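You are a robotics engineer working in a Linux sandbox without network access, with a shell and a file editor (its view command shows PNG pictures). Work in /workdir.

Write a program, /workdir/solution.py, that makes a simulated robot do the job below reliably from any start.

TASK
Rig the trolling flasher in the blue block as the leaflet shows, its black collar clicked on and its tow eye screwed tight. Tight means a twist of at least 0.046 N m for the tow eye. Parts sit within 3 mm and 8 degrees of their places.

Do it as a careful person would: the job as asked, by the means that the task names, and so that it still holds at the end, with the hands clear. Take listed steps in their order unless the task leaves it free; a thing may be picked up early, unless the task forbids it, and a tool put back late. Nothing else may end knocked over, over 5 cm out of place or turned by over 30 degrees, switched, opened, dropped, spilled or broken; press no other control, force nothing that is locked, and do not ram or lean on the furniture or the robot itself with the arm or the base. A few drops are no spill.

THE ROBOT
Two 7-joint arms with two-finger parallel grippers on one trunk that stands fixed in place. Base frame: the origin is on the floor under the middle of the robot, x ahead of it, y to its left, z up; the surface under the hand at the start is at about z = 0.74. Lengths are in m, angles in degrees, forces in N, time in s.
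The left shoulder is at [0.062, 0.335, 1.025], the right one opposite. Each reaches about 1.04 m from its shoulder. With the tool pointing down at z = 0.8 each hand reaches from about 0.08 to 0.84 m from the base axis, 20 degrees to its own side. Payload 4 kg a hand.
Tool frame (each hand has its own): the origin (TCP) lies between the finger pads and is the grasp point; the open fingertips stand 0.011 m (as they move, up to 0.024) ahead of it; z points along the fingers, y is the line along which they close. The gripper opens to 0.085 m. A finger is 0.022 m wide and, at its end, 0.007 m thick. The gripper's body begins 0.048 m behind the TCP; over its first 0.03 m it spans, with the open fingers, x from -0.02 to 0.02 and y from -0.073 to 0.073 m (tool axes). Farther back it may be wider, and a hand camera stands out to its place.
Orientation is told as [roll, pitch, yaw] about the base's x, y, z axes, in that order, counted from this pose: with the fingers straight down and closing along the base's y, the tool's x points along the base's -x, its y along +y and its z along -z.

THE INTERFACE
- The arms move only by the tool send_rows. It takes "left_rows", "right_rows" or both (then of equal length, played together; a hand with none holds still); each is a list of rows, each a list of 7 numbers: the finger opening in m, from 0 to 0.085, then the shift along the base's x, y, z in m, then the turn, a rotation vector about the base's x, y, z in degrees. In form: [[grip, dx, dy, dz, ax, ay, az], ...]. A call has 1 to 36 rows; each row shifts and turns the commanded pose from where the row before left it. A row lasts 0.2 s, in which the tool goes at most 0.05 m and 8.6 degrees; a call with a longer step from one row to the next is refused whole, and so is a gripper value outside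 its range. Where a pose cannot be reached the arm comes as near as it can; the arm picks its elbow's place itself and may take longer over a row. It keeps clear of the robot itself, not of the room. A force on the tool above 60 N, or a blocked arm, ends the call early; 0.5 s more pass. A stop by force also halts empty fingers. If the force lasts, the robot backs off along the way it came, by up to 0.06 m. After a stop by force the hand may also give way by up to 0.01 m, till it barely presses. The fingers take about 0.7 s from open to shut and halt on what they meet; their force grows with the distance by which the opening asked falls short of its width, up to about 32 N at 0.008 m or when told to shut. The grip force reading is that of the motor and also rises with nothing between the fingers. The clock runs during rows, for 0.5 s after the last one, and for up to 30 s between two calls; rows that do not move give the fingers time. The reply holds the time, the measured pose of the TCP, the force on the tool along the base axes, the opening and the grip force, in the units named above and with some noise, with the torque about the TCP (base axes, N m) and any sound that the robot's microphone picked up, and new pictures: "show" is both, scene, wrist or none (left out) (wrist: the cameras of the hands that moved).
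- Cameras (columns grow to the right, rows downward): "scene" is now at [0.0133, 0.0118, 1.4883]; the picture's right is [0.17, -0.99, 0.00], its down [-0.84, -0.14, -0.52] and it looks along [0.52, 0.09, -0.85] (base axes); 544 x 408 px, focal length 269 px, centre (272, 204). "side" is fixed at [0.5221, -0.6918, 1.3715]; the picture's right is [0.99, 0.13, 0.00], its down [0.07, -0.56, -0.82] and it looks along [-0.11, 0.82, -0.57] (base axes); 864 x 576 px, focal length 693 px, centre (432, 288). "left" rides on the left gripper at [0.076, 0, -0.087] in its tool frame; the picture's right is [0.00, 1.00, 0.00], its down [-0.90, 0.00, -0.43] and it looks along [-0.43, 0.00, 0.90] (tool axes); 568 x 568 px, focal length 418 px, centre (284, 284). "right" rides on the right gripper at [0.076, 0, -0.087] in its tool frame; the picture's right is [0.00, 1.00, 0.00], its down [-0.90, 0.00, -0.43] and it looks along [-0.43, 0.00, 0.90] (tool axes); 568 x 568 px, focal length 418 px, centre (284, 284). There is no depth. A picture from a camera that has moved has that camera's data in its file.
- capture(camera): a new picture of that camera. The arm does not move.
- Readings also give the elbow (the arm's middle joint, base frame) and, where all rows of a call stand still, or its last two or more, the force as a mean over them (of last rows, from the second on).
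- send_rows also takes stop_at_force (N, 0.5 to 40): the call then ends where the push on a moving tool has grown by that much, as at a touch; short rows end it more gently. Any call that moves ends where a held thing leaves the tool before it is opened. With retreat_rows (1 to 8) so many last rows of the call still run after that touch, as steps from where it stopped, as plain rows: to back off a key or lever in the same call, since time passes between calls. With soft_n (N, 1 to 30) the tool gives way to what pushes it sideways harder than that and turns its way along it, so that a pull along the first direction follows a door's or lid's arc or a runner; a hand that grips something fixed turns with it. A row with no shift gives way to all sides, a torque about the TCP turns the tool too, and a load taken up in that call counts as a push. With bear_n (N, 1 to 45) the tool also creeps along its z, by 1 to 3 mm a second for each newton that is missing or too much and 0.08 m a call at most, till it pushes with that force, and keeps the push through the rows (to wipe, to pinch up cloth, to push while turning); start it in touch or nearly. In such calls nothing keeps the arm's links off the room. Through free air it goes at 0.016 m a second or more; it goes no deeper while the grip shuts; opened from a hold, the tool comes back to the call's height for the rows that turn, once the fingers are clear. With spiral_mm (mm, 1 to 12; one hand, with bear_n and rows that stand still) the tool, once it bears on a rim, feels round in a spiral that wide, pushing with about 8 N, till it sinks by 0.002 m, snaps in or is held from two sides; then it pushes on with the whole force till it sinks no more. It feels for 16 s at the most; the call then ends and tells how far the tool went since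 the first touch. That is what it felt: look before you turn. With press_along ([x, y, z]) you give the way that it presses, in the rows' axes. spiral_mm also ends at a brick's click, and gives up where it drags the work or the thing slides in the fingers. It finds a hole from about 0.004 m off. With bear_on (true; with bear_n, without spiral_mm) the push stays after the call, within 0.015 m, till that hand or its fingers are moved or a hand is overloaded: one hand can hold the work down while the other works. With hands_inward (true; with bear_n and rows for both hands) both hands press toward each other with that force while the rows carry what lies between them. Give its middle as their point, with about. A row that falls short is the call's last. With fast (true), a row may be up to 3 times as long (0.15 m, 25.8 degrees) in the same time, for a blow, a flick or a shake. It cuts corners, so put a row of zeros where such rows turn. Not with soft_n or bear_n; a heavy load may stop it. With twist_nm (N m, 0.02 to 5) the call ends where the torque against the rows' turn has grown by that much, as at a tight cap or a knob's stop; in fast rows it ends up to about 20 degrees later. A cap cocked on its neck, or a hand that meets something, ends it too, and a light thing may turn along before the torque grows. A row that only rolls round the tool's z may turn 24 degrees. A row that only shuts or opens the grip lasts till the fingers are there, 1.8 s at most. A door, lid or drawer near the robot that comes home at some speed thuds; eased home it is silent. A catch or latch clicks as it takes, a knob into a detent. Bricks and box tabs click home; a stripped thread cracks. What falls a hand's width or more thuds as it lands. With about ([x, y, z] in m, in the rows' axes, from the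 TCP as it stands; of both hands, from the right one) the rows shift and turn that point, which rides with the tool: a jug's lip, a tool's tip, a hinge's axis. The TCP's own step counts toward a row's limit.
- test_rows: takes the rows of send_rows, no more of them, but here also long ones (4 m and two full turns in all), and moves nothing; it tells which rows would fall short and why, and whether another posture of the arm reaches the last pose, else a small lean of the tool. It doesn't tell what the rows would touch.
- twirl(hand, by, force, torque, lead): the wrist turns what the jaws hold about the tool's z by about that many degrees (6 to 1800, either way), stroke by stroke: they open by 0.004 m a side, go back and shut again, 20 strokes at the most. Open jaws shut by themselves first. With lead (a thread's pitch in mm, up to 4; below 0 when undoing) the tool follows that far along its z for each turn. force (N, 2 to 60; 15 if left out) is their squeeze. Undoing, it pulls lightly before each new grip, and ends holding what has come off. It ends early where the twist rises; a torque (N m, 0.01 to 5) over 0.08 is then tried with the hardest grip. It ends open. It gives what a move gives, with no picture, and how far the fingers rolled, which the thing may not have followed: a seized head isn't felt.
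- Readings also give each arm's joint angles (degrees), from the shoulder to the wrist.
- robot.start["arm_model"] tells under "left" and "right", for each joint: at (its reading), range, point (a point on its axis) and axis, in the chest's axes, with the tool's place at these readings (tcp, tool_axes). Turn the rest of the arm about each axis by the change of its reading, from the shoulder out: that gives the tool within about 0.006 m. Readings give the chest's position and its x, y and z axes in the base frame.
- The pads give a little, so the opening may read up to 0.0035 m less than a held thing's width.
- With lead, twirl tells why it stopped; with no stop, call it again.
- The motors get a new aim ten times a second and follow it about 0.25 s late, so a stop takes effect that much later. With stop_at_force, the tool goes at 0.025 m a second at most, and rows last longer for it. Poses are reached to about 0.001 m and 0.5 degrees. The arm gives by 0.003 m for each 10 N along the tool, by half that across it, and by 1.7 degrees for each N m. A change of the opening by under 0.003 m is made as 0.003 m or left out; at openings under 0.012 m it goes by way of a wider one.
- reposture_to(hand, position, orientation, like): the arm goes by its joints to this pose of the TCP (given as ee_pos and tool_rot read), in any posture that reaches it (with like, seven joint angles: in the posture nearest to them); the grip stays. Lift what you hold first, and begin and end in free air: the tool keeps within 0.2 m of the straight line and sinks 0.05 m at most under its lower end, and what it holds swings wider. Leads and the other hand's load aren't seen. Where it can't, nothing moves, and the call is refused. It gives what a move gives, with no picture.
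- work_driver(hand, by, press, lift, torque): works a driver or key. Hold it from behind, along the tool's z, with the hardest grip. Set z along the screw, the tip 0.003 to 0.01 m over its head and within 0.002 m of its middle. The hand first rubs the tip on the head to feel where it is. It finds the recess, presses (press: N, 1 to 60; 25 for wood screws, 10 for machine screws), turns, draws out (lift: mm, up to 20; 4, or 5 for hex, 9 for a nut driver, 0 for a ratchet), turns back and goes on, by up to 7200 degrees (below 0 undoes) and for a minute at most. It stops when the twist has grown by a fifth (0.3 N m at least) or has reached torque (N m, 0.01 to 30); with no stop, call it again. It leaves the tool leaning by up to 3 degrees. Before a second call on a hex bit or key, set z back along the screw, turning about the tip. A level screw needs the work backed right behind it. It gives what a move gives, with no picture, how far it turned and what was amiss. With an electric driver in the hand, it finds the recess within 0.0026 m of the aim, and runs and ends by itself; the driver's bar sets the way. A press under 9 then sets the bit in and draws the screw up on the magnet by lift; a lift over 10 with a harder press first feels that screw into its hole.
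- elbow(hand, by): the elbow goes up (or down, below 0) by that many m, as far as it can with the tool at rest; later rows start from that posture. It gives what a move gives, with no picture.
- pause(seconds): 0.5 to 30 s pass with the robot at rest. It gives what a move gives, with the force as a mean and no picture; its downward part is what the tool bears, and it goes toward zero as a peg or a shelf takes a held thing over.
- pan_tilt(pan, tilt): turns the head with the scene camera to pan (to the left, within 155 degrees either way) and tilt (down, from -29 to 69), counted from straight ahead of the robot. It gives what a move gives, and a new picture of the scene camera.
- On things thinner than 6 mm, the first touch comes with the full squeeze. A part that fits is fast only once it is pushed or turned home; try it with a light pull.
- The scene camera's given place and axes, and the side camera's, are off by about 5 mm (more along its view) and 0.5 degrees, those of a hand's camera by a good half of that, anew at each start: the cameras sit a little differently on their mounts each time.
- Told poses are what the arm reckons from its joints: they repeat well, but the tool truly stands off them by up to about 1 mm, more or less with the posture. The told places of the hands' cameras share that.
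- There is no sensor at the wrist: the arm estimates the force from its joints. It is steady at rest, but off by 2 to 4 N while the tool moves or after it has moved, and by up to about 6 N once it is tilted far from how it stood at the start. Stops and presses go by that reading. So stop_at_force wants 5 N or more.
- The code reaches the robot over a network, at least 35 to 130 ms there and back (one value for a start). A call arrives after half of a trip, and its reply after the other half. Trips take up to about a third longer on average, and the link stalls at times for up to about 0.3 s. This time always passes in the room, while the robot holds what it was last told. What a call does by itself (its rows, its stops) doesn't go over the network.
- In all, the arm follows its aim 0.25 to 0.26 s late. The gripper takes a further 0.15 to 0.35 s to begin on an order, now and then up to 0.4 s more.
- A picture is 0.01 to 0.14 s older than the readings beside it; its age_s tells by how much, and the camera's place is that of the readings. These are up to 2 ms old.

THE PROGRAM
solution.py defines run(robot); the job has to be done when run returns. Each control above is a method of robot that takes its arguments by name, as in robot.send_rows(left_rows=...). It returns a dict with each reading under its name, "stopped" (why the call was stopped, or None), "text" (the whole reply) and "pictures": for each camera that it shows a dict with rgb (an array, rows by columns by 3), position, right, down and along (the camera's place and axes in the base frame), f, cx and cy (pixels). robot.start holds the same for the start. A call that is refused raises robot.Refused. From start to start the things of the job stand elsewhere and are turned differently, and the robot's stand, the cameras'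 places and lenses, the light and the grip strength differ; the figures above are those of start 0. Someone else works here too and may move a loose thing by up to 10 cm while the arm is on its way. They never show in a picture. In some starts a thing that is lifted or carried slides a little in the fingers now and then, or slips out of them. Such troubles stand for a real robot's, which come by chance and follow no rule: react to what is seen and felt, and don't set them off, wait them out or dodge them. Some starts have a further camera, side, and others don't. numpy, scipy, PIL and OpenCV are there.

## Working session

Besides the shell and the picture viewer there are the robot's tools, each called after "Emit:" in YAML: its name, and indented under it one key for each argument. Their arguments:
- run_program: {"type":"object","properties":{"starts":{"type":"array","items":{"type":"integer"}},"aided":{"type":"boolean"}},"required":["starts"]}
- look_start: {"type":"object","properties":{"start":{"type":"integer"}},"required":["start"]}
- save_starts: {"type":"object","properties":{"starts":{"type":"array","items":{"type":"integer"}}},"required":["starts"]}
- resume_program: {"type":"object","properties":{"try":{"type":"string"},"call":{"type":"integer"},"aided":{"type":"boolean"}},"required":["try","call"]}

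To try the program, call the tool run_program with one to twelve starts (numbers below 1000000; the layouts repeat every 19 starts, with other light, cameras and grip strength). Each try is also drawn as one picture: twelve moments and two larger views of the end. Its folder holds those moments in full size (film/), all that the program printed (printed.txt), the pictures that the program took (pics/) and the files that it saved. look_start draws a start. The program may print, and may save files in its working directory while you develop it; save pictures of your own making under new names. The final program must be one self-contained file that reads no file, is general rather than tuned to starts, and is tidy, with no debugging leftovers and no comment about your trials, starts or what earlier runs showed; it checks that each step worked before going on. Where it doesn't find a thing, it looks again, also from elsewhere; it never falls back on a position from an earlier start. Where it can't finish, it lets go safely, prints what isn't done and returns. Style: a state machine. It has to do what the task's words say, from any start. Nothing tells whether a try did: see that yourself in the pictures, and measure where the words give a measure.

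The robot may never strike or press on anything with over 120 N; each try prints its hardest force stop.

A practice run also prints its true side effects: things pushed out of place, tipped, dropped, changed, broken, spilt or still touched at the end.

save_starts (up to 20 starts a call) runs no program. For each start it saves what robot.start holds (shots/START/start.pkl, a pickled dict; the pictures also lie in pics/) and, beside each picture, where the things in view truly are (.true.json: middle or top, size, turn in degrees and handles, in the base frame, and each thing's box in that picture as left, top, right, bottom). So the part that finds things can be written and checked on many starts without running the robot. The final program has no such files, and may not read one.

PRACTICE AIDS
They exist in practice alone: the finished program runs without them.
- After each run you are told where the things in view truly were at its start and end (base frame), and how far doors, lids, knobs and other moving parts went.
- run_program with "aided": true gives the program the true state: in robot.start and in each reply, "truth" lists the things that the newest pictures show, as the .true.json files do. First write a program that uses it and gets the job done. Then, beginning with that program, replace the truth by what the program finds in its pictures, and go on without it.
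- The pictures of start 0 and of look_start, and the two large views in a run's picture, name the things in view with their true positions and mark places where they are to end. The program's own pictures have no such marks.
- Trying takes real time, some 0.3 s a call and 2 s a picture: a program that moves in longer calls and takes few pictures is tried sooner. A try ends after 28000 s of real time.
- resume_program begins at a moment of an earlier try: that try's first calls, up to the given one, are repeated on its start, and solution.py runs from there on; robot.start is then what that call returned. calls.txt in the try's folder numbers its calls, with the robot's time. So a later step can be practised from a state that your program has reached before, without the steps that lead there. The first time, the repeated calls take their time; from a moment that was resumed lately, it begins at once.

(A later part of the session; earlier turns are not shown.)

```bash
cd /workdir; sed -n 280,570p src/g_job.py
```

```text
        """Measures the part from two places over a pose of the hand, and tells whether the arm got there."""
        part = self.part
        lowest = max(0.02, part.cloud[:, 2].max() - spot[2] + 0.012)
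        for arm.grip, looks in itertools.islice(self.looks_over(pose, lowest), 3):
            if self.reaches(arm, *looks, pose):
                if arm.grip < arm.opening - 0.005:
                    arm.move(rest=3)
                if self.go(arm, looks[0], [looks[1], pose]):
                    break
        else:
            return False
        self.arm = arm
        pose = self.find_again(part, [arm.look(), arm.look(looks[1])])
        if not pose:
            self.miss(part, part.pose)
            self.misleading.append(part.middle)
            raise Trouble("the %s is not where it was" % part.kind.name)
        for stand in self.stands(part.shape) if part.perched else ():
            if norm(stand.pose.p - part.pose.p) < 0.015:
                stand.pose = pose
        part.measured, part.pose = norm(pose(part.shape.middle) - part.middle) < 0.012, pose
        return True

    def take(self):
        arm, part, grasp = self.arm, self.part, self.grasp
        part.pose = grasp.pose
        pose, up = part.pose @ grasp.tool, grasp.way_off
        arm.grip = grasp.opening
        arm.move(pose.shifted(up * (arm.aim.p[2] - pose.p[2])), rest=2)
        arm.settle(pose.shifted(up * (0.026 if part.flat else 0.016)), grasp.pinch, rise=6 * MM)
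        arrived = arm.slide(up * ((pose.p - arm.pose.p) @ up), step=0.003, stop_at_force=10)
        if not arrived and arm.pose.p[2] > pose.p[2] + 2.5 * MM:
            raise Trouble("the fingers met something beside the %s" % part.kind.name)
        arm.set_grip(0.0, rest=3)
        log(arm, "shut", pose)
        leeway = 0.003 if grasp.final or part.flat else 0.0075
        if not max(-0.004, -grasp.width / 2) < arm.opening - grasp.width < leeway:
            arm.set_grip(max(arm.opening + 0.006, grasp.opening), rest=3)
            raise Trouble("the %s is not between the fingers" % part.kind.name)
        held = arm.pose.inverse() @ part.pose
        arm.load, arm.held, arm.width = part, held.shifted([0, -held(grasp.spot)[1], 0]), arm.opening
        self.check_hold([arm.look(*self.way_up(up), step=0.012)])
        return self.place()

    def way_up(self, up):
        """The poses that lift the held part. One from near the table's edge is drawn in over the board as it rises."""
        arm, board = self.arm, self.bench.board
        loosened, risen = arm.aim.shifted(up * 0.01), arm.aim.shifted(UP * 0.028)
        for inward in np.arange(min(0.08, EDGY - self.bench.half[0] - board.local(self.part.middle)[0]), 0.01, -0.02):
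            path = [loosened, risen, risen.shifted(board.R @ [inward, 0, 0.017])]
            if self.clear(arm, spread(path[1:]), 0.003) and self.roomy(arm, arm.chain.follow(arm.joints, spread(path))):
                log(arm, "inward %.0f" % (inward / MM))
                return path
        return loosened, arm.aim.shifted(up * 0.045)

    def place(self):
        """The state that puts the held part in its place, or down if it is not yet due or needs another grip."""
        if not (self.grasp.final and self.is_due(self.part)):
            return self.lay_aside()
        return {SHAFT: self.stand_shaft, LEAF: self.slot_leaf, EYE: self.start_eye}.get(self.part.shape, self.thread)

    def check_hold(self, views):
        """Measures how the part sits between the fingers, where it may have slid."""
        arm, shape, spot = self.arm, self.part.shape, self.grasp.spot
        if self.part.kind.perch:
            return
        views, prior = [view.in_hand() for view in views], arm.held
        arm.held, share = fit(shape, prior, views, [0.001, 0.0003, 0.001], [1, 3, 1], reaches=(5, 3, 2, 2), pivot=spot)
        across = np.cross([0, 1, 0], unit(prior(spot) - arm.mount.p))
        slid = best_move(shape, prior, views, np.array([[*across * 0.005, 0, 0, 0], [0, 0, 0, 0, 0.35, 0]]), spot)
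        slid, slid_share = fit(shape, slid, views, [0.002, 0.0003, 0.002], [1, 5, 1], reaches=(5, 3, 2, 2), pivot=spot)
        note("slid", Thing(self.part.kind, slid), prior, slid_share, [])
        if slid_share > share + 0.08:
            arm.held = slid
        note("held", Thing(self.part.kind, arm.held), prior, share, views)

    def check_rim_hold(self, view):
        """Measures how a leaf sits when held by its rim: it can slide along itself and swing about the pads."""
        arm, views = self.arm, [view.in_hand(self.arm.held)]
        rough = best_move(LEAF, Pose(), views, np.array([[0, 0, 0.008, 0, 0, 0], [0, 0, 0, 0.3, 0, 0]]))
        arm.held = arm.held @ fit(LEAF, rough, views, [0.0003, 0.0003, 0.002], [4, 1, 1])[0]
        note("held", Thing(self.part.kind, arm.held), None, 0, [view.in_hand()])

    def let_go(self, pose):
        """Opens the fingers on the part where it now stands."""
        arm = self.arm
        arm.load, arm.lost, self.part.pose, self.part.measured = None, None, pose, False
        arm.set_grip(spread_for(arm.width), rest=3)

    def free_spots(self, least=0.02):
        """Bare places on the board, with the gap that the part would leave there to the nearest thing."""
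        grid = np.mgrid[-1:1.01:0.1, -1:1.01:0.05].reshape(2, -1).T * (self.bench.half - 0.035)
        spots, cloud = self.bench.board(np.c_[grid, np.zeros(len(grid))]), self.bench.cloud(self.part)
        gaps = cKDTree(cloud[:, :2]).query(spots[:, :2])[0] - self.part.shape.radius
        return [(spot, gap) for spot, gap in zip(spots, gaps) if gap > least and self.from_block(spot) > 1.4 * CRAMPED]

    def set_down(self):
        """Puts a part on a bare spot: upright if the hand can turn it so, else on its side. A leaf is laid flat."""
        arm, part = self.arm, self.part
        boxes, cloud = hand_boxes(spread_for(arm.width)), self.bench.cloud(part)
        _, over_origin, stands = landing(part.kind, arm.held, arm.width)
        options = []
        for spot, gap in self.free_spots():
            for az in azimuth(spot - arm.chain.shoulder) + np.array([0, 50, -50, 90, -90]):
                pose = Pose(at_height(spot, BOARD_Z), spin(az)) @ over_origin
                cost = self.effort(arm, pose) + max(0, 0.06 - gap) / 0.008 + abs(spot[1] - self.bench.board.p[1]) / 0.15
                options.append((cost + max(0, 0.06 - self.bench.inset(spot)) / 0.02, pose))
        for _, pose in sorted(options, key=lambda option: option[0])[:600]:
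            if min(self.bench.room(pose.shifted(UP * z), boxes, cloud) for z in (0, 0.03, 0.06)) > 0.012:
                if self.reaches(arm, pose.shifted(UP * 0.08), pose) and self.go(arm, pose.shifted(UP * 0.03), [pose]):
                    break
        else:
            raise Trouble("there is no room to set the %s down" % part.kind.name)
        arm.move(pose.shifted(UP * 0.008), step=0.01)
        self.lower(0.009, step=0.001, force=6)
        log(arm, "set down", pose)
        landed = arm.pose @ arm.held
        axes = swing(landed.axis, UP) @ landed.R if stands else landed.R
        self.let_go(part.shape.resting(axes, landed(part.shape.middle), BOARD_Z))
        part.fallen = True
        if part.shape is LEAF and arm.width < 0.01:
            arm.slide(0.012 * arm.aim.R[:, 1], step=0.003)
        arm.slide(UP * (part.shape.height + 0.02), step=0.012)
        return self.approach if self.is_due(part) else self.next_part

    def ways_back(self, arm, held, width):
        """The places on the free stands to which the arm can bring a part that it holds so, the easiest first.

        There are none for a fallen leaf that is held by its faces: it was too steep to tell which way round it is.
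        """
        shape, boxes, cloud, options = self.part.shape, hand_boxes(spread_for(width)), self.bench.cloud(self.part), []
        stands = [] if self.part.flat and width < 0.01 else self.free_stands(shape)
        for stand, angle in itertools.product(stands, range(0, 360, 30 if shape is STAR else 180)):
            place = stand.pose @ Pose(R=spin(angle))
            goal = place @ held.inverse()
            gap = self.bench.headroom(goal, boxes)
            gap = min([gap] + [self.bench.room(goal.shifted(UP * z), boxes, cloud)
                               for z in (0, 0.025, 0.05) if gap > 0])
            if gap > 3 * MM:
                options.append((self.strain(arm, goal) + max(0, 0.015 - gap) / 0.003, place, goal))
        for _, place, goal in sorted(options, key=lambda option: option[0]):
            if self.reaches(arm, goal.shifted(UP * 0.08), goal):
                yield place

    def put_back(self):
        """Puts a leaf, the star or the shaft on its stand, from where it can be taken with the right grip."""
        arm, part = self.arm, self.part
        for place in self.ways_back(arm, arm.held, arm.width):
            goal = place @ arm.held.inverse()
            if self.go(arm, goal.shifted(UP * 0.04), [goal]):
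                break
        else:
            return self.set_down
        if not self.grasp.final:
            self.check_rim_hold(arm.look())
        if part.shape is not LEAF:
            arm.settle(place.shifted(UP * 0.014) @ arm.held.inverse(), arm.held.p, rise=6 * MM)
            self.lower(0.015, step=0.0012, force=6)
            log(arm, "back")
        elif not self.sink_leaf(place):
            raise Trouble("the leaf does not go into the rack")
        self.let_go(place)
        part.fallen = part.shape is not LEAF
        arm.slide(UP * 0.03 - (0.03 * arm.aim.axis if part.shape is LEAF else 0), step=0.008)
        return self.approach

    def lower(self, distance, down=-UP, step=0.0015, force=7):
        """Lowers the held part till it meets something, and tells where its foot is then."""
        self.arm.slide(down * distance, step=step, stop_at_force=force)
        return self.arm.pose(self.arm.held.p)

    def count_in(self):
        """Takes the part as done."""
        self.bench.forget(self.part)
        self.rig.append(self.part)
        self.troubles, self.handlings, self.misleading, self.useless = 0, 0, [], []
        return self.next_part

    # ------------------------------------------------------------ a part that lies flat or is hemmed in

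    def lies_square(self, pose):
        """Whether a flat part lies square to an edge of the board, a leaf with its foot out.

        The corners are left out, and so is the near edge, as the table ends close behind it.
        """
        bench, middle = self.bench, pose(self.part.shape.middle)
        out = bench.outward(middle)
        askew = wrap(out - azimuth(-pose.axis)) if self.part.shape is LEAF else wrap(out - pose.yaw, 90)
        return (abs(askew) < 0.8 * TWIST and abs(wrap(out - bench.board.yaw)) < 135
                and bench.inset(middle - 0.065 * heading(out)) > 0.05)

    def destination(self, chart, barred):
        """The nearest state in which the part can be taken: a flat one leans off the board then. None if there is none."""
        part, tried = self.part, list(self.useless)
        chart.survey(barred)
        for state in chart.nearest((chart.gaps > 0.012) & (chart.inset < MM - OVERHANG if part.flat else chart.inset > 0.035)):
            pose = chart.move(state) @ part.pose
            if self.lies_square(pose) if part.flat else True:
                there = Thing(part.kind, self.bench.settled(part.shape, pose), part.fallen)
                if all(norm(there.middle - place) > 0.03 for place in tried):
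                    if any(self.leads_on(*best) for best in itertools.islice(self.grasps(there), 1)):
                        return state
                    tried.append(there.middle)
        return None

    def stretches(self, moves):
        """The first moves of a route, as many as can be made without a look at the part, then ever fewer."""
        count = len(moves) if len(moves) < 10 else min(len(moves) - 5, 22)
        if self.part.flat and self.part.cloud[:, 2].max() > BOARD_Z + 5 * MM:
            count = min(count, 6)
        while count:
            yield [Pose(), *moves[:count]]
            count = int(0.7 * count)

    def fingertips_on(self, chart, moves):
        """Arms, openings and paths of the hand with which the fingertips can lead the part through moves, the best first.

        One fingertip at least stays over the board.
        """
        part, options = self.part, []
        holds = [(APART, part.middle, az, 0) for az in chart.turning_sides() if part.flat]
        if all(abs(move.yaw) < 1 for move in moves):
            holds += [(TOGETHER, part.middle + spot, az, 2 + norm(spot) / 0.01)
                      for spot in chart.spots for az in DRAGGING_SIDES]
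        for opening, spot, az, bother in holds:
            aside = norm((part.cloud - spot)[:, :2])
            top = at_height(spot, part.cloud[aside < max(aside.min(), opening / 2) + 0.008, 2].max())
            tips = top + np.outer([1, -1], heading(az + 90) * opening / 2)
            for tilt in SLIDING_TILTS if min(self.bench.inset(move(tips)).max() for move in moves[1:]) > 3 * MM else ():
                start = touching(top, az, tilt, opening)
                options += [(bother + self.effort(arm, start) + self.strain(arm, moves[-1] @ start) + abs(tilt) / 10,
                             arm, opening, start) for arm in self.arms]
        for _, arm, opening, start in sorted(options, key=lambda option: option[0]):
            path, boxes = [move @ start for move in moves], hand_boxes(opening)
            if all(self.bench.room(pose, boxes, chart.cloud) > 2 * MM
                   for pose in itertools.chain(path[::-1], spread([start.shifted(UP * 0.03), *path], 0.009))):
                if self.reaches(arm, start.shifted(UP * 0.06), *path):
                    yield arm, opening, path

    def slide_part(self):
        """Slides a part toward a place where it can be taken; if there is no way, takes its neighbour away."""
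        part, barred = self.part, []
        if not part.flat or self.bench.inset(part.middle) < 3 * MM - OVERHANG:
            self.useless.append(part.middle)
        chart = Chart(self.bench, part, self.bench.cloud(part), self.arms)
        while len(barred) < 8 and (state := self.destination(chart, barred)) is not None:
            route = chart.route(state)
            note("route", part, None, len(route), [])
            for moves in self.stretches([chart.move(each) for each in route]):
                for arm, opening, path in itertools.islice(self.fingertips_on(chart, moves), 8):
                    arm.set_grip(opening, rest=3)
                    if self.go(arm, path[0].shifted(UP * 0.03), path):
                        self.arm = arm
                        self.lead(path)
                        part.pose, part.measured = self.bench.settled(part.shape, moves[-1] @ part.pose), False
                        return self.approach
            barred.append(route[0])
        near = [thing for thing in self.bench.loose
                if thing is not part and not thing.kind.perch and norm(thing.middle - part.middle) < 0.17]
        if not near:
            raise Trouble("there is no way to slide the %s" % part.kind.name)
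        self.part, self.useless = min(near, key=lambda thing: norm(thing.middle - part.middle)), []
        return self.approach

    def lead(self, path):
        """Sets the fingertips down at the start of a path and leads them along it under a light push."""
        arm = self.arm
        arm.settle(path[0].shifted(UP * 0.008))
        arm.slide(-UP * 0.022, step=0.0012, stop_at_force=6)
        log(arm, "touch", path[0])
        arm.press(8, -UP)
        for first in range(1, len(path), 5):
            poses = [Pose(at_height(pose.p, arm.aim.p[2]), pose.R) for pose in path[first:first + 5]]
            arm.press(8, -UP, *poses, rest=0, turn_step=1.7)
            log(arm, "led", poses[-1])
        arm.slide(UP * 0.012, step=0.0015)
        arm.slide(UP * 0.02, step=0.005)

    # ------------------------------------------------------------ the shaft

    def ways_to_block(self, arm, held):
        """For either way round of the tab, the tool's poses: two to look from, at the slot, in it, and drawn back."""
        goals = [self.block.pose @ Pose(UP * BLOCK.height, spin(angle)) @ held.inverse() for angle in (0, 180)]
        for goal in sorted(goals, key=lambda pose: self.strain(arm, pose)):
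            looks = [goal.shifted(UP * 0.025 + way * goal.R[:, 1]) for way in (0.045, -0.045)]
            yield *looks, goal, goal.shifted(-UP * TAB_DEPTH), goal.shifted(self.way_out(goal) + UP * 0.007)

    def stand_shaft(self):
        """Puts the shaft's tab into the block's slot."""
        arm, block = self.arm, self.block
        for first, second, goal, *rest in self.ways_to_block(arm, arm.held):
```

```bash
cd /workdir; cat src/d_world.py src/f_grasp.py
```

```text
# ---------------------------------------------------------------- the kit and the bench

WALLS = np.array([0.42, 0.57])  # how far behind and left of the board's middle the arms may go
APRON = 0.048  # how far the table reaches out from under the board's near edge
THREAD_TILT = 52


class Kind:
    """A sort of part. It is gripped where it is width wide, at height hold; the pads reach dip below that.

    On the shaft it sinks over the part below and takes up rise. Let go with a lean under rock, it falls on its foot;
    knocked over, it leans by lying. Its stand holds it at height perch over the board. A fit of sure finds it.
    """

    def __init__(self, name, shape, colour, width=0, hold=0, dip=0, rise=None, sink=0, spins=range(0, 360, 15),
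                 tilt=THREAD_TILT, rock=24, lying=90, perch=0, sure=0.45):
        self.name, self.shape, self.colour, self.spins, self.tilt = name, shape, colour, spins, tilt
        self.width, self.hold, self.dip, self.sink, self.perch = np.array([width, hold, dip, sink, perch]) * MM
        self.rise = shape.height - self.sink if rise is None else rise * MM
        self.rock, self.lying, self.sure = rock, lying, sure
        self.unlike = colour if colour in ("red", "green", "orange", "blue") else "foreign"
        self.reversible = shape in (BEAD, KEEL, COLLAR, TUBE)


# In the order in which they are looked for: the plainest first.
KINDS = {kind.name: kind for kind in [
    Kind("leaflet", LEAFLET, "paper", sure=0.3),
    Kind("block", BLOCK, "blue"),
    Kind("leaf hood", HOOD, "orange", 15.6, 14.5, 4.6, sink=5.4, rock=42),
    Kind("leaf carrier", CARRIER, "orange", 15, 28, 6, rock=40),
    Kind("red bead", BEAD, "red", 13, 5, 4.3),
    Kind("green bead", BEAD, "green", 13, 5, 4.3, sure=0.57),
    Kind("disc star", STAR, "grey", 61, 0.6, 6, rise=1.2, spins=(0, 90, 180, 270), perch=21),
    Kind("shaft", SHAFT, "grey", 4, 46, 11, tilt=58, rock=0, perch=8.3),
    Kind("star bush", BUSH, "white", 26, 4.5, 3.7, rise=8.2, rock=40, lying=121),
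    Kind("collar", COLLAR, "black", 26, 4.2, 3.2, rise=8.4, rock=42),
    Kind("keel weight", KEEL, "grey", 18, 8, 7),
    Kind("core tube", TUBE, "white", 11, 12, 9, rock=6),
    Kind("leaf", LEAF, "silver", 1.2, 70, 8, rise=0, spins=(0,), tilt=-8, rock=0, perch=6, sure=0.32),
    Kind("tow eye", EYE, "brass", 12.8, 7, 4, tilt=0),
    Kind("nose cone", CONE, "grey", 20, 3.6, 2.9, rock=34, lying=121)]}


class Body:
    def __init__(self, shape, pose):
        self.shape, self.pose = shape, pose

    @property
    def middle(self):
        return self.pose(self.shape.middle)

    @property
    def cloud(self):
        return self.pose(self.shape.cloud)


class Thing(Body):
    def __init__(self, kind, pose, fallen=False):
        super().__init__(kind.shape, pose)
        self.kind, self.fallen, self.slot, self.measured = kind, fallen, None, False

    @property
    def perched(self):
        return self.kind.perch > 0 and not self.fallen

    @property
    def stands(self):
        return self.shape is SHAFT or lean(self.pose.axis) < 42

    @property
    def flat(self):
        """Whether it is a leaf or the star, and has fallen."""
        return self.fallen and self.shape in (LEAF, STAR)

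    def sides(self):
        """Where the camera of an upright hand may be when the fingers are round it as it lies flat, in degrees."""
        if self.shape is LEAF:
            return azimuth(self.pose.axis) + np.array([0, 180])
        return self.pose.yaw + np.arange(0, 360, 90)

    def ends(self):
        """Its pose, and the one with the other end up if that is all the same."""
        return [self.pose, reversed_pose(self.shape, self.pose)][:1 + self.kind.reversible]


def reversed_pose(shape, pose):
    return pose @ Pose(UP * shape.height, np.diag([1.0, -1.0, -1.0]))


def box_gaps(boxes, points):
    """Least distance from points to boxes; below zero inside."""
    if not len(points):
        return 1.0
    q = np.maximum(boxes[:, None, 0] - points, points - boxes[:, None, 1])
    return (norm(np.maximum(q, 0)) + np.minimum(q.max(2), 0)).min()


def box_corners(boxes):
    choice = np.array([[i & 1, i & 2, i & 4] for i in range(8)]) > 0
    return np.where(choice, boxes[:, None, 1], boxes[:, None, 0]).reshape(-1, 3)


class Bench:
    """The board on the table with the fixtures, the loose parts and the rig."""

    def __init__(self, board):
        self.board, self.half = board, BOARD.corners.max(0)[:2]
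        self.fixtures, self.loose, self.rig = [], [], []
        self.rim = board(Sheet(np.array([[-1, -1], [1, -1], [1, 1], [-1, 1]]) * self.half / MM).edges(None)[0])

    def follow(self, board):
        """Takes note that the board has been pushed elsewhere, with all that is on it."""
        move = board @ self.board.inverse()
        self.board, self.rim = board, move(self.rim)
        for body in self.bodies():
            body.pose = move @ body.pose

    def inset(self, points):
        """How far inside the board's edge points lie."""
        return (self.half - abs(self.board.local(points)[..., :2])).min(-1)

    def off_table(self, points):
        return self.board.local(points)[..., 0] < -self.half[0] - APRON

    def floor(self, points):
        return np.where(self.inset(points) > 0, BOARD_Z, TABLE_Z)

    def outward(self, point):
        """The way out over the board's nearest edge, in degrees."""
        local = self.board.local(point)[:2]
        return self.board.yaw + azimuth(local * (self.half - abs(local) <= self.inset(point)))

    def settled(self, shape, pose):
        """Where a part comes to rest after a slide: level on the board, or leaning off its edge."""
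        middle, k = pose(shape.middle), (abs(pose.R[2]) + (np.ptp(shape.corners, axis=0) < 2 * MM)).argmax()
        pose = shape.resting(swing(pose.R[:, k], UP * np.sign(pose.R[2, k])) @ pose.R, middle, BOARD_Z)
        edge = at_height(middle + self.inset(middle) * heading(self.outward(middle)), BOARD_Z)
        return pose if self.inset(middle) > 0 else Pose(edge, tipped(self.outward(middle), 19)) @ Pose(-edge) @ pose

    def props(self, thing):
        """Whether a flat part rests on something besides the board or the table."""
        cloud, floor = self.cloud(thing), self.floor(thing.middle)
        low = cloud[(cloud[:, 2] > floor + 3 * MM) & (cloud[:, 2] < thing.cloud[:, 2].max() + 0.007)]
        return thing.flat and bool(np.any(Plan(thing.shape, thing.pose).outside(low) < 0))

    def rim_near(self, thing):
        """The board's edge, where it rises above a thing's foot."""
        return self.rim if self.floor(thing.middle) < BOARD_Z else self.rim[:0]

    def forget(self, thing):
        self.loose = [each for each in self.loose if each is not thing]

    def bodies(self, *but):
        return [body for body in self.fixtures + self.loose + self.rig if body not in but]

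    def cloud(self, *but):
        return np.concatenate([body.cloud for body in self.bodies(*but)])

    def room(self, tool, boxes, cloud):
        """The gap between a hand and the nearest point of a cloud, up to 50 mm."""
        corners = tool(box_corners(boxes))
        near = np.all((cloud > corners.min(0) - 0.05) & (cloud < corners.max(0) + 0.05), axis=1)
        return min(0.05, box_gaps(boxes, tool.local(cloud[near])))

    def headroom(self, tool, boxes):
        """The gap between a hand and the board or table."""
        corners = tool(box_corners(boxes))
        return min((corners[:, 2] - self.floor(corners)).min(), self.room(tool, boxes, self.rim))


def pinch_point(width, dip, tilt, x=None):
    """The point between the pads that the lowest corner of a tilted hand passes by dip; x may set it to one side."""
    sine, cosine = np.sin(np.radians(tilt)), np.cos(np.radians(tilt))
    if x is None:
        x = -max(0.0, PAD_HALF - dip / (abs(sine) + cosine)) * np.clip(tilt / 25, -1, 1)
    back = (dip - PAD_HALF * abs(sine) - x * sine) / cosine
    return np.array([x, 0, fingertip(width) - back])


def upright_tilt(axis):
    """The tilt of the hand that stands up an axis given in the tool frame."""
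    return np.degrees(np.arctan2(axis[0], -axis[2]))


def pinching(point, R, pinch):
    """The tool pose with axes R that has its pinch point at point."""
    return Pose(point - R @ pinch, R)


def swung(pose, point, degrees):
    """A pose turned about the vertical through a point."""
    return Pose(point, spin(degrees)) @ Pose(-point) @ pose


def blend(a, b, share):
    return Pose(a.p + share * (b.p - a.p), turn(share * rotvec(b.R @ a.R.T)) @ a.R)


def spread(poses, step=0.015):
    """Poses at small steps along a path."""
    dense = []
    for a, b in zip(poses, poses[1:]):
        count = int(max(norm(b.p - a.p), 0.15 * norm(rotvec(b.R @ a.R.T))) / step) + 1
        dense += [blend(a, b, k / count) for k in range(count)]
    return dense + [poses[-1]]


# ---------------------------------------------------------------- ways to take a part

TILTS = np.arange(-38, 63, 4.0)  # at which the hand can work close over the board
# Holds that serve only to move a part: the hand's tilt, and how many mm off the middle of the pads the part sits.
ODD_HOLDS = ((0, 0), (0, 7), (0, -7), (0, 8.5), (0, -8.5), (25, -6), (25, -9), (38, -9), (-25, 9), (-36, 8))
SHALLOW_HOLDS = ((0, 0), (0, 4), (0, -4), (0, 7), (0, -7), (10, -7), (-10, 7))


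def spread_for(width):
    """The opening with which the fingers go round a part."""
    return min(OPEN, width + 0.012)


def landing(kind, held, width):
    """How best to let a held part go over a level floor: its cost, the tool's pose and whether the part will stand."""
    leans = np.array([lean(hand(0, tilt) @ held.axis) for tilt in TILTS])
    stands = leans.min() < kind.rock
    misses = leans if stands else abs(leans - kind.lying)
    corners, options = box_corners(hand_boxes(spread_for(width))), []
    for tilt, miss in zip(TILTS, misses):
        if miss < (kind.rock if stands else misses.min() + 10):
            pose = kind.shape.resting(hand(0, tilt) @ held.R, np.zeros(3), 0.0) @ held.inverse()
            drop = max(0.0, -pose(corners)[:, 2].min())
            cost = drop / MM + 4 * (miss / max(kind.rock, 5)) ** 2
            options.append((cost, pose.shifted(UP * (drop + 0.3 * MM)), stands))
    return min(options, key=lambda option: option[0])


class Grasp:
    """A way to take a thing: the hand's axes and a spot in the thing's frame, and the point between the pads for it.

    With a final one the thing can go straight to its place; else it is set down first.
    """

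    def __init__(self, pose, axes, spot, pinch, width, cost=0.0, final=True):
        self.pose, self.spot, self.width, self.cost, self.final = pose, spot, width, cost, final
        self.tool, self.pinch, self.opening = pinching(spot, axes, pinch), pinch, spread_for(width)

    @property
    def way_off(self):
        """The direction from which the fingers come, and in which they lift the thing."""
        closing = self.pose.R @ self.tool.R[:, 1]
        return self.pose.axis if lean(self.pose.axis) < 42 else unit(UP - closing * closing[2])


def grasps_of(part, floor):
    if part.shape is SHAFT:
        return shaft_grasps(part)
    if part.shape is LEAF and part.fallen:
        return leaf_grasps(part)
    return standing_grasps(part) if part.stands else lying_grasps(part, floor)


def shaft_grasps(part):
    """Ways to take the lying shaft: near its tab and deep in the fingers, as far as what is under it allows."""
    kind, down = part.kind, azimuth(-part.pose.R[2])
    holds, dips = kind.hold + np.array([0, -10, 15, 35, 60, 90]) * MM, np.array([11, 7, 5, 3.8, 2.8]) * MM
    for axes, bother in ((hand(down, kind.tilt), 0), (hand(down + 180, -40), 8)):
        tilt = hand_angles(part.pose.R @ axes)[1]
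        for hold, dip in itertools.product(holds, dips):
            cost = bother + (kind.dip - dip) / MM + abs(hold - kind.hold) / 0.008
            yield Grasp(part.pose, axes, UP * hold, pinch_point(kind.width, dip, tilt), kind.width, cost)


def standing_grasps(part):
    """Ways to take a part that stands. A carrier that leans swings in the grip, so it has to be stood up first."""
    kind, spot = part.kind, UP * part.kind.hold
    steady = part.shape is not CARRIER or lean(part.pose.axis) < 10
    for angle in kind.spins:
        pinch = pinch_point(kind.width, kind.dip, kind.tilt)
        yield Grasp(part.pose, hand(angle, kind.tilt), spot, pinch, kind.width, 0, steady)
        for tilt, x in ODD_HOLDS if not kind.perch else ():
            pinch = pinch_point(kind.width, kind.dip, tilt, x * MM)
            yield Grasp(part.pose, hand(angle, tilt), spot, pinch, kind.width, 14 + abs(x) / 7, False)


def leaf_grasps(part):
    """Ways to take a fallen leaf: by its faces if it is steep, else across its widest part, if there is air below."""
    by_faces = [(z, 0, cover, 1.2) for z in (70, 55, 40, 25, 10) for cover in (8, 3)]
    by_rim = [(40, x, cover, 31) for x in (0, 4, -4, 7.5, -7.5) for cover in (9, 6.5, 4.5)]
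    for angle, tilt in itertools.product((0, 90, 180, 270), range(-180, 180, 8)):
        axes = hand(angle, tilt)
        _, closing, fingers = part.pose.R[2] @ axes
        if abs(closing) >= 0.72 or fingers >= -0.5:
            continue
        for z, x, cover, width in np.array(by_rim if angle % 180 else by_faces) * MM:
            cost = 10 + 8 * (1 + fingers) + (9 * MM - cover + abs(x) / 3) / MM + max(0, abs(tilt) - 66) / 20
            grasp = Grasp(part.pose, axes, UP * z, np.array([x, 0, fingertip(width) - cover]), width, cost, False)
            if grasp.tool.local(LEAF.corners)[:, 2].min() > fingertip(width) - 0.05:
                yield grasp


def shallow_grasps(part, floor):
    """Ways to take a flat part that has just a little air under it: by its rim, with the fingertips at the floor."""
    width, spot = (2 * leaf_half_width(0) * MM if part.shape is LEAF else part.kind.width), part.shape.middle
    for az, (tilt, x) in itertools.product(part.sides(), SHALLOW_HOLDS):
        pinch = pinch_point(width, part.middle[2] - floor - 0.5 * MM, tilt, x * MM)
        yield Grasp(part.pose, part.pose.R.T @ hand(az, tilt), spot, pinch, width, 30 + abs(tilt) + abs(x) / 2, False)


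def lying_grasps(part, floor):
    """Ways to take a part that has fallen over: across its axis, by its ends or, if nothing else fits, askew."""
    kind = part.kind
    for pose in part.ends():
        toward = azimuth(pose.axis)
        ways = [(az, UP * kind.hold, kind.width)
                for az in toward + np.arange(0, 360, 180 if lean(pose.axis) < 160 else 30)]
        if kind.reversible:
            ways.append((toward + 90, kind.shape.middle, kind.shape.height))
        for az, spot, width in ways:
            dip = min(pose(spot)[2] - floor - 0.7 * MM, 10 * MM)
            for tilt in (58, 52, 40, 28, 16, 8, 0, -8, -16, -24, -31, -38):
                for x in (-7, -3.5, 0, 3.5, 7) + (-8.5, 8.5) * (tilt == 0):
                    pinch = pinch_point(width, dip, tilt, x * MM)
                    cover = fingertip(width) - pinch[2]
                    if cover < 2.5 * MM:
                        continue
                    cost = max(0, 4 * MM - cover) / MM + abs(x) / 14
                    grasp = Grasp(pose, pose.R.T @ hand(az, tilt), spot, pinch, width, cost)
                    held = grasp.tool.inverse()
                    on_shaft = upright_tilt(held.axis)
                    threads = kind.shape in (BEAD, KEEL, TUBE, CONE) and (50 < on_shaft < 67 or -39 < on_shaft < -30)
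                    if threads and abs(held.axis[1]) < 0.1:
                        tips = np.array([[side, 0, fingertip(width)] for side in (-PAD_HALF, PAD_HALF)])
                        hang = -grasp.tool(tips)[:, 2].min()
                        grasp.cost += 2 * (on_shaft < 0) + max(0, hang) / 0.004
                    else:
                        cost, _, stands = landing(kind, held, width)
                        grasp.cost, grasp.final = grasp.cost + cost + (6 if stands else 20), False
                    yield grasp
    for az, (tilt, x) in itertools.product(range(0, 360, 15), ODD_HOLDS + ((52, -7),)):
        across = (part.cloud - part.middle) @ heading(az + 90)
        spot = part.middle + heading(az + 90) * (across.max() + across.min()) / 2
        pinch = pinch_point(np.ptp(across), spot[2] - floor - 0.7 * MM, tilt, x * MM)
        yield Grasp(part.pose, part.pose.R.T @ hand(az, tilt), part.pose.local(spot), pinch, np.ptp(across), 45, False)
```

```bash
cd /workdir; cat src/b_arm.py; cat src/e_motion.py
```

```text
# ---------------------------------------------------------------- pictures

def sample(img, uv):
    shape = uv.shape[:-1]
    flat = uv.reshape(shape[0], -1, 2).astype(np.float32)
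    got = cv2.remap(img, flat[..., 0], flat[..., 1], cv2.INTER_LINEAR, borderMode=cv2.BORDER_REPLICATE)
    return got.reshape(*shape, -1)


def segment(a, b, count):
    """Points along a straight edge, and its direction at each."""
    a, b = np.array(a, float), np.array(b, float)
    return a + (np.arange(count)[:, None] + 0.5) / count * (b - a), np.tile(unit(b - a), (count, 1))


def stack(pieces):
    return tuple(np.concatenate(column) for column in zip(*pieces))


def refine(residuals, x, sigma, rounds=2, prior=None):
    """Gauss-Newton steps on residuals(x), with a prior of spread sigma."""
    x, sigma = np.array(x, float), np.asarray(sigma, float)
    prior = np.zeros(len(x)) if prior is None else prior
    for _ in range(rounds):
        r = residuals(x)
        J = np.array([(residuals(x + step) - r) * 100 for step in np.diag(sigma) / 100]).T
        x -= sigma * np.linalg.solve(J.T @ J + np.eye(len(x)), J.T @ r + (x - prior) / sigma)
    return x


class View:
    """A picture with the pose of its camera (axes: right, down, along)."""

    def __init__(self, picture, camera, tool=None, opening=0.085):
        self.rgb = np.asarray(picture["rgb"])[..., :3]
        self.camera, self.tool, self.opening, self.bench = camera, tool, opening, None
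        self.f = picture["f"]
        self.centre = np.array([picture["cx"], picture["cy"]]) - 0.5
        self.size = np.array(self.rgb.shape[1::-1])
        self.img = cv2.GaussianBlur((self.rgb.astype(np.float32) / 255) ** 0.6, (0, 0), 0.7)
        self.covered = finger_mask(self) if tool else np.zeros(self.rgb.shape[:2], np.uint8)

    def in_hand(self, held=Pose()):
        """The same picture, with its camera given in the frame of the tool or of what it holds."""
        view = copy.copy(self)
        view.camera, view.tool = (self.tool @ held).inverse() @ self.camera, held.inverse()
        return view

    def project(self, points):
        q = self.camera.local(points)
        return q[..., :2] / np.maximum(q[..., 2:], 1e-3) * self.f + self.centre

    def pixels(self):
        return np.dstack(np.meshgrid(*map(np.arange, self.size)))

    def contains(self, uv, margin=3):
        return np.all((uv >= margin) & (uv < self.size - margin), axis=-1)

    def rays(self, uv):
        xy = (np.asarray(uv, float) - self.centre) / self.f
        return np.concatenate([xy, np.ones_like(xy[..., :1])], -1) @ self.camera.R.T

    def hit(self, uv, z):
        """Where pixels lie in the level plane at height z."""
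        d = self.rays(uv)
        return self.camera.p + d * (z - self.camera.p[2]) / d[..., 2:]

    def outline(self, points, tangents):
        """Pixels of edge points, and the edges' normals there."""
        uv = self.project(points)
        return uv, unit(self.project(points + 1e-4 * tangents) - uv) @ QUARTER

    def contrast(self, uv, normals, reach, sign=None):
        """Edge strength along the normals, in steps of half a pixel."""
        steps = np.arange(-reach - 1, reach + 1.01, 0.5)
        line = uv[:, None] + steps[None, :, None] * normals[:, None]
        side = 1.5 * (normals @ QUARTER)[:, None]
        profile = (sample(self.img, line - side) + sample(self.img, line) + sample(self.img, line + side)) / 3
        slope = profile[:, 2:] - profile[:, :-2]
        strength = norm(slope)
        if sign is not None:
            signed = np.maximum(0, slope.sum(2) * sign[:, None] / np.sqrt(3))
            strength = np.where(sign[:, None] == 0, strength, signed)
        return steps[1:-1], strength

    def nearest_edges(self, uv, normals, reach, sign=None):
        """Offset and strength of the best edge near each pixel."""
        steps, g = self.contrast(uv, normals, reach, sign)
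        peak = (g[:, 1:-1] >= g[:, :-2]) & (g[:, 1:-1] > g[:, 2:])
        merit = peak * np.sqrt(g[:, 1:-1]) * np.exp(-0.5 * (steps[1:-1] / reach) ** 2)
        k, i = merit.argmax(1) + 1, np.arange(len(uv))
        a, b, c = g[i, k - 1], g[i, k], g[i, k + 1]
        offset = steps[k] + 0.5 * np.clip(0.5 * (a - c) / np.minimum(a - 2 * b + c, -1e-6), -0.5, 0.5)
        return offset, b * (merit.max(1) > 0)


# ---------------------------------------------------------------- the hand

CAMERA_MOUNT = Pose([0.0762, 0, -0.0867], np.array([[0, 1, 0], [-0.9023, 0, -0.4311], [-0.4311, 0, 0.9023]]).T)
PAD_HALF, OPEN = 11 * MM, 0.085


def fingertip(opening):
    """How far the fingertips stand ahead of the TCP."""
    return np.sqrt(57.15 ** 2 - (opening / MM / 2 - 5.3) ** 2) * MM - 32.9 * MM


def pad_edges():
    """Edges of the open pads in the tool frame, with the way to their brighter side."""
    face, tip = 42.6, 10.4
    lines = [((11, face + 1.35, -25), (11, face + 1.35, 5), 14, (0, 1, 0)),
             ((11, face + 6.45, -25), (11, face + 6.45, -8), 8, (0, -1, 0)),
             ((11, face + 2, -27.1), (11, face + 5.5, -27.1), 6, (0, 0, 1)),
             ((-11, face, -25), (-11, face, 5), 14, (0, -1, 0)),
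             ((-6, face, tip), (5, face, tip), 8, (0, -1, 0)),
             ((10, face + 1.5, 8.1), (10, face + 5, 8.1), 5, (0, 0, 0))]
    pieces = []
    for mirror in ([1, 1, 1], [1, -1, 1]):
        for a, b, count, bright in lines:
            points, tangents = segment(a, b, count)
            pieces.append((points * mirror * MM, tangents * mirror, np.tile(bright, (count, 1)) * mirror))
    return stack(pieces)


def find_mount(picture):
    """The camera's pose on the hand, from where it sees the open pads."""
    points, tangents, bright = pad_edges()
    sigma = np.repeat([2.5 * MM, 0.004], 3)
    view = View(picture, CAMERA_MOUNT)

    def pixels(x):
        view.camera = CAMERA_MOUNT.nudged(x)
        return view.project(points)

    target, normals = view.outline(points, tangents)
    sign = np.sign(np.round(((view.project(points + 1e-4 * bright) - target) * normals).sum(1), 6))
    gray = cv2.GaussianBlur(view.img.mean(2), (0, 0), 1.5)
    slope = np.dstack([cv2.Sobel(gray, -1, 1, 0), cv2.Sobel(gray, -1, 0, 1)]) / 8
    shifts = np.mgrid[-42:43:1.5, -42:43:1.5].reshape(2, -1).T
    for side in np.split(np.arange(len(points)), 2):
        g = (sample(slope, target[side, None] + shifts) * normals[side, None]).sum(2) * sign[side, None]
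        target[side] += shifts[np.clip(g, -0.02, 0.02).mean(0).argmax()]
    x = refine(lambda x: (pixels(x) - target).ravel() / 10, np.zeros(6), sigma)
    for reach in (6, 4, 3, 2, 2):
        uv = pixels(x)
        offset, strength = view.nearest_edges(uv, normals, reach, sign)
        target = uv + normals * offset[:, None]
        for _ in range(3):
            miss = ((pixels(x) - target) * normals).sum(1)
            weight = np.clip(strength / 0.02, 0, 1) / np.sqrt(1 + (4 * miss / reach) ** 2) / 0.4
            x = refine(lambda x: ((pixels(x) - target) * normals).sum(1) * weight, x, sigma, 1)
    return CAMERA_MOUNT.nudged(x)


class Chain:
    """Kinematics of one arm, to tell in advance what it can reach and where its elbow will go."""

    def __init__(self, start, name):
        model = start["arm_model"][name]
        chest = Pose(start["chest position"], np.array(start["chest axes"]).T)
        self.zero, self.limits = np.array(model["at"]), np.array(model["range"])
        self.points, self.axes = chest(model["point"]), unit(np.array(model["axis"]) @ chest.R.T)
        self.tool = chest @ Pose(model["tcp"], Rotation.from_matrix(np.array(model["tool_axes"]).T).as_matrix())
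        self.shoulder = self.points[1]

    def forward(self, q):
        """The tool's pose, and a point and the axis of each joint."""
        R, t = np.eye(3), np.zeros(3)
        points, axes = np.zeros((7, 3)), np.zeros((7, 3))
        for i, angle in enumerate(np.radians(q - self.zero)):
            points[i], axes[i] = R @ self.points[i] + t, R @ self.axes[i]
            R = R @ turn(self.axes[i] * angle)
            t = points[i] - R @ self.points[i]
        return Pose(t, R) @ self.tool, points, axes

    def wrist(self, pose):
        """The wrist's place for a tool pose, from the shoulder."""
        return pose.p - 0.31 * pose.axis - self.shoulder

    def solve(self, q, pose, rounds, free=1.0):
        """The joint angles nearest to q that give a pose, or None."""
        for _ in range(rounds):
            tool, points, axes = self.forward(q)
            error = np.r_[pose.p - tool.p, 0.3 * rotvec(pose.R @ tool.R.T)]
            if norm(error) < 4e-4:
                return q
            J = np.vstack([np.cross(axes, tool.p - points).T, 0.3 * axes.T]) * free
            dq = np.degrees(J.T @ np.linalg.solve(J @ J.T + 2e-5 * np.eye(6), error))
            q = q + dq * min(1, 30 / abs(dq).max())
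        return None

    def within(self, q):
        """Whether the joints are off their stops, the wrist is bent the usual way and the upper arm is not far back."""
        return np.all((q > self.limits[:, 0] + 4) & (q < self.limits[:, 1] - 3)) and q[5] > 8 and q[1] > -20

    def postures(self, pose):
        """Joint angles for a pose, those with the elbow highest first."""
        wrist = self.wrist(pose)
        for swivel in (0, 20, -20, 45, -45) if 0.265 < norm(wrist) < 0.728 else ():
            seed = np.array([azimuth(wrist) * self.axes[0, 2] + 0.7 * swivel, 35, swivel, 100, 0, 50, 0])
            q = self.solve(seed, pose, 25, np.arange(7) != 2)
            if q is not None and wrap(q[5]) < 0:
                q = self.solve(q * [1, 1, 1, 1, 1, -1, 1] + [0, 0, 0, 0, 180, 0, 180], pose, 6)
            if q is not None and self.within(wrap(q)):
                yield wrap(q)

    def follow(self, q, poses):
        """The joint angles along a path of small steps; None if it meets a stop or whips the arm round."""
        track = []
        for pose in poses:
            last, q = q, self.solve(q, pose, 6)
            if q is None or not self.within(q) or (track and abs(q - last).max() > 13):
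                return None
            track.append(q)
        return track

    def hops(self, a, b):
        """Stops on the straight way by the joints from a to b, between which the tool neither swings wide nor sags."""
        places = np.array([self.forward(q)[0].p for q in np.linspace(a, b, 9)])
        swings = norm(places - np.linspace(places[0], places[-1], 9)).max()
        if swings < 0.12 and places[[0, -1], 2].min() - places[:, 2].min() < 0.03 and abs(b - a).max() < 165:
            return [b]
        return self.hops(a, (a + b) / 2) + self.hops((a + b) / 2, b)

    def lifted(self, q, height):
        """A posture like q with the tool at a height at least, drawn toward the shoulder if that is out of reach."""
        pose = self.forward(q)[0]
        pose = pose.shifted(UP * max(0.0, height - pose.p[2]))
        while norm(self.wrist(pose)) > 0.71:
            pose = pose.shifted(-0.01 * unit(self.wrist(pose) * [1, 1, 0]))
        return self.solve(q, pose, 25)


class Arm:
    """One arm with its gripper and camera. Rows are steps of the commanded pose, which is kept as aim."""

    def __init__(self, robot, name):
        self.robot, self.name = robot, name
        self.chain = Chain(robot.start, name)
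        self.mount = CAMERA_MOUNT
        self.load, self.held, self.lost, self.width = None, None, None, 0.0
        self.read(robot.start)
        self.aim, self.grip = self.pose, min(OPEN, self.opening)
        self.heard = ""

    def read(self, reply):
        self.reply = reply
        angles = Rotation.from_euler("xyz", reply[self.name + "_tool_rot"], degrees=True)
        self.pose = Pose(reply[self.name + "_ee_pos"], angles.as_matrix() @ FINGERS_DOWN)
        self.opening = reply[self.name + "_opening"]
        self.joints = np.array(reply[self.name + "_joint angles"])

    def rows(self, poses, step=0.045, turn_step=8.0):
        rows, last = [], self.aim
        for pose in poses:
            change = np.r_[pose.p - last.p, np.degrees(rotvec(pose.R @ last.R.T))]
            count = int(np.ceil(max(norm(change[:3]) / step, norm(change[3:]) / turn_step, 1e-9)))
            rows += [[self.grip, *map(float, change / count)]] * count
            last = pose
        return rows

    def move(self, *poses, step=0.045, turn_step=8.0, rest=0, show=None, **options):
        """Moves through poses and tells whether it got to the last."""
        rows = self.rows(poses, step, turn_step) + [[self.grip, 0, 0, 0, 0, 0, 0]] * rest
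        for first in range(0, len(rows), 36):
            batch = rows[first:first + 36]
            if show and first + 36 >= len(rows):
                options["show"] = show
            self.read(self.robot.send_rows(**{self.name + "_rows": batch}, **options))
            self.heard += self.reply["text"]
            for row in batch:
                self.aim = self.aim.nudged(np.r_[row[1:4], np.radians(row[4:])])
            astray = norm(self.pose.p - self.aim.p) > 6 * MM or norm(rotvec(self.pose.R @ self.aim.R.T)) > 0.04
            if self.reply["stopped"] or astray or "bear_n" in options:
                self.aim = self.pose
                self.check_load()
                return False
            self.check_load()
        return True

    def press(self, force, way, *poses, rest=4, turn_step=0.7):
        """Pushes along a way, also while it moves slowly through poses."""
        self.move(*poses, step=0.004, turn_step=turn_step, rest=rest, bear_n=force, press_along=list(map(float, way)))

    def take_stock(self):
        """Reads anew where the arm is, after a call that was broken off."""
        self.read(self.robot.pause(seconds=0.5))
        self.aim = self.pose

    def check_load(self):
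        if self.load and self.opening < max(self.width / 2, self.width - 5 * MM):
            name, self.load, self.lost = self.load.kind.name, None, self.pose @ self.held
            raise Trouble("the %s slipped from the fingers" % name)

    def settle(self, pose, point=(0, 0, 0), rise=9 * MM):
        """Comes down to a pose again and again, aiming off till a point of the tool stands where it should."""
        offset = np.zeros(3)
        for _ in range(4):
            aim = pose.shifted(offset)
            self.move(aim.shifted([2 * MM, 2 * MM, rise]),
                      *[aim.shifted(UP * rise * k / 6) for k in (3, 2, 1, 0)], rest=1)
            miss = pose(point) - self.pose(point)
            if norm(miss[:2]) < 0.35 * MM:
                break
            offset += 0.8 * np.clip(miss, -2 * MM, 2 * MM)

    def slide(self, by, step=0.045, **options):
        return self.move(self.aim.shifted(by), step=step, **options)

    def set_grip(self, opening, rest=2):
        self.grip = float(np.clip(opening, 0, OPEN))
        self.move(rest=rest)

    def reposture(self, pose, joints):
        angles = Rotation.from_matrix(pose.R @ FINGERS_DOWN).as_euler("xyz", degrees=True)
        try:
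            self.read(self.robot.reposture_to(hand=self.name, position=pose.p.tolist(), orientation=angles.tolist(),
                                              like=joints.tolist()))
        except self.robot.Refused:
            return False
        self.aim = pose if norm(pose.p - self.pose.p) < 4 * MM else self.pose
        self.check_load()
        return True

    def look(self, *poses, **options):
        """A picture of the hand's camera, taken at rest after the given move."""
        self.move(*poses, rest=2, show="wrist", **options)
        pictures = self.reply["pictures"]
        picture = pictures.get(self.name) or self.robot.capture(camera=self.name)["pictures"][self.name]
        return View(picture, self.pose @ self.mount, self.pose, self.opening)


# ---------------------------------------------------------------- moving about

PARKED = np.array([0.0, 0, 0, 52, 0, 95, 0])


def joint_line(a, b, step):
    return np.linspace(a, b, int(abs(b - a).max() / step) + 2)[1:]


class Mover:
    """Takes the hands from place to place, clear of the things on the bench and of the walls round it.

    Long ways are made by the joints, short ones by rows.
    """

    def __init__(self, robot):
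        self.robot = robot
        self.arms = [Arm(robot, "right"), Arm(robot, "left")]
        self.bench = None

    def hull(self, arm):
        """Boxes round a hand and what it holds."""
        boxes = hand_boxes(arm.opening if arm.load else max(arm.grip, arm.opening))
        if not arm.load:
            return boxes
        points = arm.held(arm.load.shape.cloud)
        cells = np.floor(points / 0.025) @ [1, 100, 10000]
        lumps = [points[cells == cell] for cell in np.unique(cells)]
        return np.concatenate([boxes, [[lump.min(0) - MM, lump.max(0) + MM] for lump in lumps]])

    def roomy(self, arm, track):
        """Whether the arm has leeway all along a joint path. Where it is short of it now, it may use a little more."""
        if track is None:
            return False
        cloud = self.bench.cloud(arm.load)
        tall = cloud[cloud[:, 2] > 0.92][::3]
        least = np.minimum(0, self.leeway(arm, arm.joints, tall) - [0.02, 0.02, 0.02, 0.025, 0.025, 0.005])
        return all(np.all(self.leeway(arm, q, tall) >= least) for q in track[::-2])

    def leeway(self, arm, q, tall):
        """A posture's spare room: to the two walls, under the elbow, to trunk and shoulders, to tall things."""
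        tool, points, _ = arm.chain.forward(q)
        forearm, fist = np.linspace(points[3], points[5], 6), np.linspace(points[5], tool.p, 5)
        limb = np.concatenate([forearm, fist])[:, :2]
        posts = np.array([[0, 0], *[each.chain.shoulder[:2] for each in self.arms]])
        return np.r_[self.bench.board.p[:2] + WALLS - limb.max(0), points[3, 2] - arm.chain.shoulder[2] - 0.07,
                     norm(limb).min() - 0.16, norm(fist[:, None, :2] - posts).min() - 0.15,
                     norm(forearm[:, None] - tall).min(initial=1) - 0.075]

    def postures(self, arm, poses):
        """Postures at the first of some poses, from which the arm can go through the others."""
        path = spread(poses)
        return (q for q in arm.chain.postures(poses[0]) if self.roomy(arm, arm.chain.follow(q, path)))

    def reaches(self, arm, *poses):
        return next(self.postures(arm, poses), None) is not None

    def clear(self, arm, poses, margin):
        boxes, cloud = self.hull(arm), self.bench.cloud(arm.load)
        return all(min(self.bench.room(pose, boxes, cloud), self.bench.headroom(pose, boxes)) > margin
                   for pose in poses)

    def free_above(self, arm, pose):
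        """The lowest pose over a given one that has free air all round, as far as the arm reaches."""
        for _ in range(30):
            higher = pose.shifted(UP * 0.01)
            if self.clear(arm, [pose], 0.028) or norm(arm.chain.wrist(higher)) > 0.715:
                break
            pose = higher
        return pose

    def passable(self, arm, stops):
        """Whether the arm can go by its joints from stop to stop."""
        if any(q is None for q in stops):
            return False
        track = np.concatenate([joint_line(a, b, 2.5) for a, b in zip(stops, stops[1:])])
        if not self.roomy(arm, track) or not all(arm.chain.within(q) for q in stops[1:]):
            return False
        tools = [arm.chain.forward(q)[0] for q in track]
        ends = np.array([arm.chain.forward(stops[0])[0].p, tools[-1].p])
        return all(self.clear(arm, [tool], min(0.025, norm(ends - tool.p).min() / 4)) for tool in tools[::-1])

    def joint_route(self, arm, goal):
        """The stops of the lowest way by the joints that touches nothing, or None."""
        start = arm.joints
        routes = [[start, goal]]
        for height in (0.9, 0.98, 1.05, 1.11, 1.17):
            a, b = arm.chain.lifted(start, height), arm.chain.lifted(goal, height)
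            routes += [[start, a, goal], [start, b, goal], [start, a, b, goal]]
        routes += [[start, a, PARKED, b, goal], [start, PARKED, goal]]
        for lift, bend in itertools.product((15, 30, 45), (0, 20, -15)):
            c, d = (q - [0, min(lift, q[1] + 15), 0, -bend, 0, 0, 0] for q in (start, goal))
            routes += [[start, c, b, goal], [start, a, d, goal], [start, c, d, goal], [start, c, PARKED, d, goal]]
        return next((stops for stops in routes if self.passable(arm, stops)), None)

    def ride(self, arm, stops, goal):
        """Goes along a route in hops that keep the tool near a straight line."""
        hops = [q for a, b in zip(stops, stops[1:]) if abs(b - a).max() > 1 for q in arm.chain.hops(a, b)]
        poses = [arm.chain.forward(q)[0] for q in hops[:-1]] + [goal]
        for pose, q in zip(poses, hops):
            if not arm.reposture(pose, q):
                half = (arm.joints + q) / 2
                if not (arm.reposture(arm.chain.forward(half)[0], half) and arm.reposture(pose, q)):
                    return False
        return True

    def glance(self, arm, *steps):
        """A picture from the first of some nearby places that the hand can get to, else from where it is."""
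        for step in steps:
            path = spread([arm.aim, arm.aim.shifted(step)])
            if norm(arm.chain.wrist(path[-1])) < 0.722 and self.roomy(arm, arm.chain.follow(arm.joints, path)):
                if self.clear(arm, path[-1:], 0.004):
                    return arm.look(path[-1], step=0.015)
        return arm.look()

    def look_down(self, arm, eye, target):
        """A picture taken from eye, or from a little farther out, toward a target; None if the arm can't get there."""
        arm.grip = OPEN
        for ahead, az in itertools.product((0, 0.04, 0.08), (0, 40, -40)):
            place = eye + [ahead, 0, 0]
            along = unit(target - place)
            right = unit(np.cross(along, heading(az)))
            if self.go(arm, Pose(place, np.c_[right, np.cross(along, right), along]) @ arm.mount.inverse()):
                return arm.look()
        return None

    def sweep(self, turn_number):
        """Pictures from above along the whole board, each half by the hand on its side; each turn from other places."""
        board, views = self.bench.board, []
        for k, y in enumerate(np.linspace(0.41, -0.41, 7 + turn_number % 3)):
            eye = board([(0.08, -0.05)[(k + turn_number) % 2], y, 0.4])
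            views.append(self.look_down(self.arms[int(y > 0.01)], eye, board([-0.03 * (turn_number % 2), 0.8 * y, 0])))
        return [view for view in views if view]

    def leave(self, arm):
        """Rises into free air."""
        risen = self.free_above(arm, arm.aim)
        if risen is not arm.aim:
            arm.move(risen, step=0.02)

    def go(self, arm, goal, then=()):
        """Brings a hand to a goal, in a posture from which it can go on through the poses of then; tells if it did."""
        for other in self.arms:
            if other is not arm:
                self.park(other)
        if norm(goal.p - arm.aim.p) < 0.2 and norm(rotvec(goal.R @ arm.aim.R.T)) < 0.6:
            if self.clear(arm, spread([arm.aim, goal])[1:], 0.005):
                if self.roomy(arm, arm.chain.follow(arm.joints, spread([arm.aim, goal, *then]))) and arm.move(goal):
                    return True
        self.leave(arm)
        entry = self.free_above(arm, goal)
        if not self.clear(arm, spread([entry, goal]), 0.002):
            return False
        for q in self.postures(arm, [entry, goal, *then]):
            stops = self.joint_route(arm, q)
            if stops and self.ride(arm, stops, entry) and (entry is goal or arm.move(goal, step=0.02)):
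                return True
        return False

    def travel(self, arm, goal, then=()):
        if not self.go(arm, goal, then):
            raise Trouble("the %s arm finds no way" % arm.name)

    def park(self, arm):
        """Folds an arm up out of the way."""
        if abs(arm.joints - PARKED)[[1, 3, 5]].max() < 8 and norm(arm.pose.p - arm.chain.forward(PARKED)[0].p) < 0.03:
            return
        self.leave(arm)
        stops = self.joint_route(arm, PARKED)
        if not (stops and self.ride(arm, stops, arm.chain.forward(PARKED)[0])):
            raise Trouble("the %s arm cannot make way" % arm.name)
```

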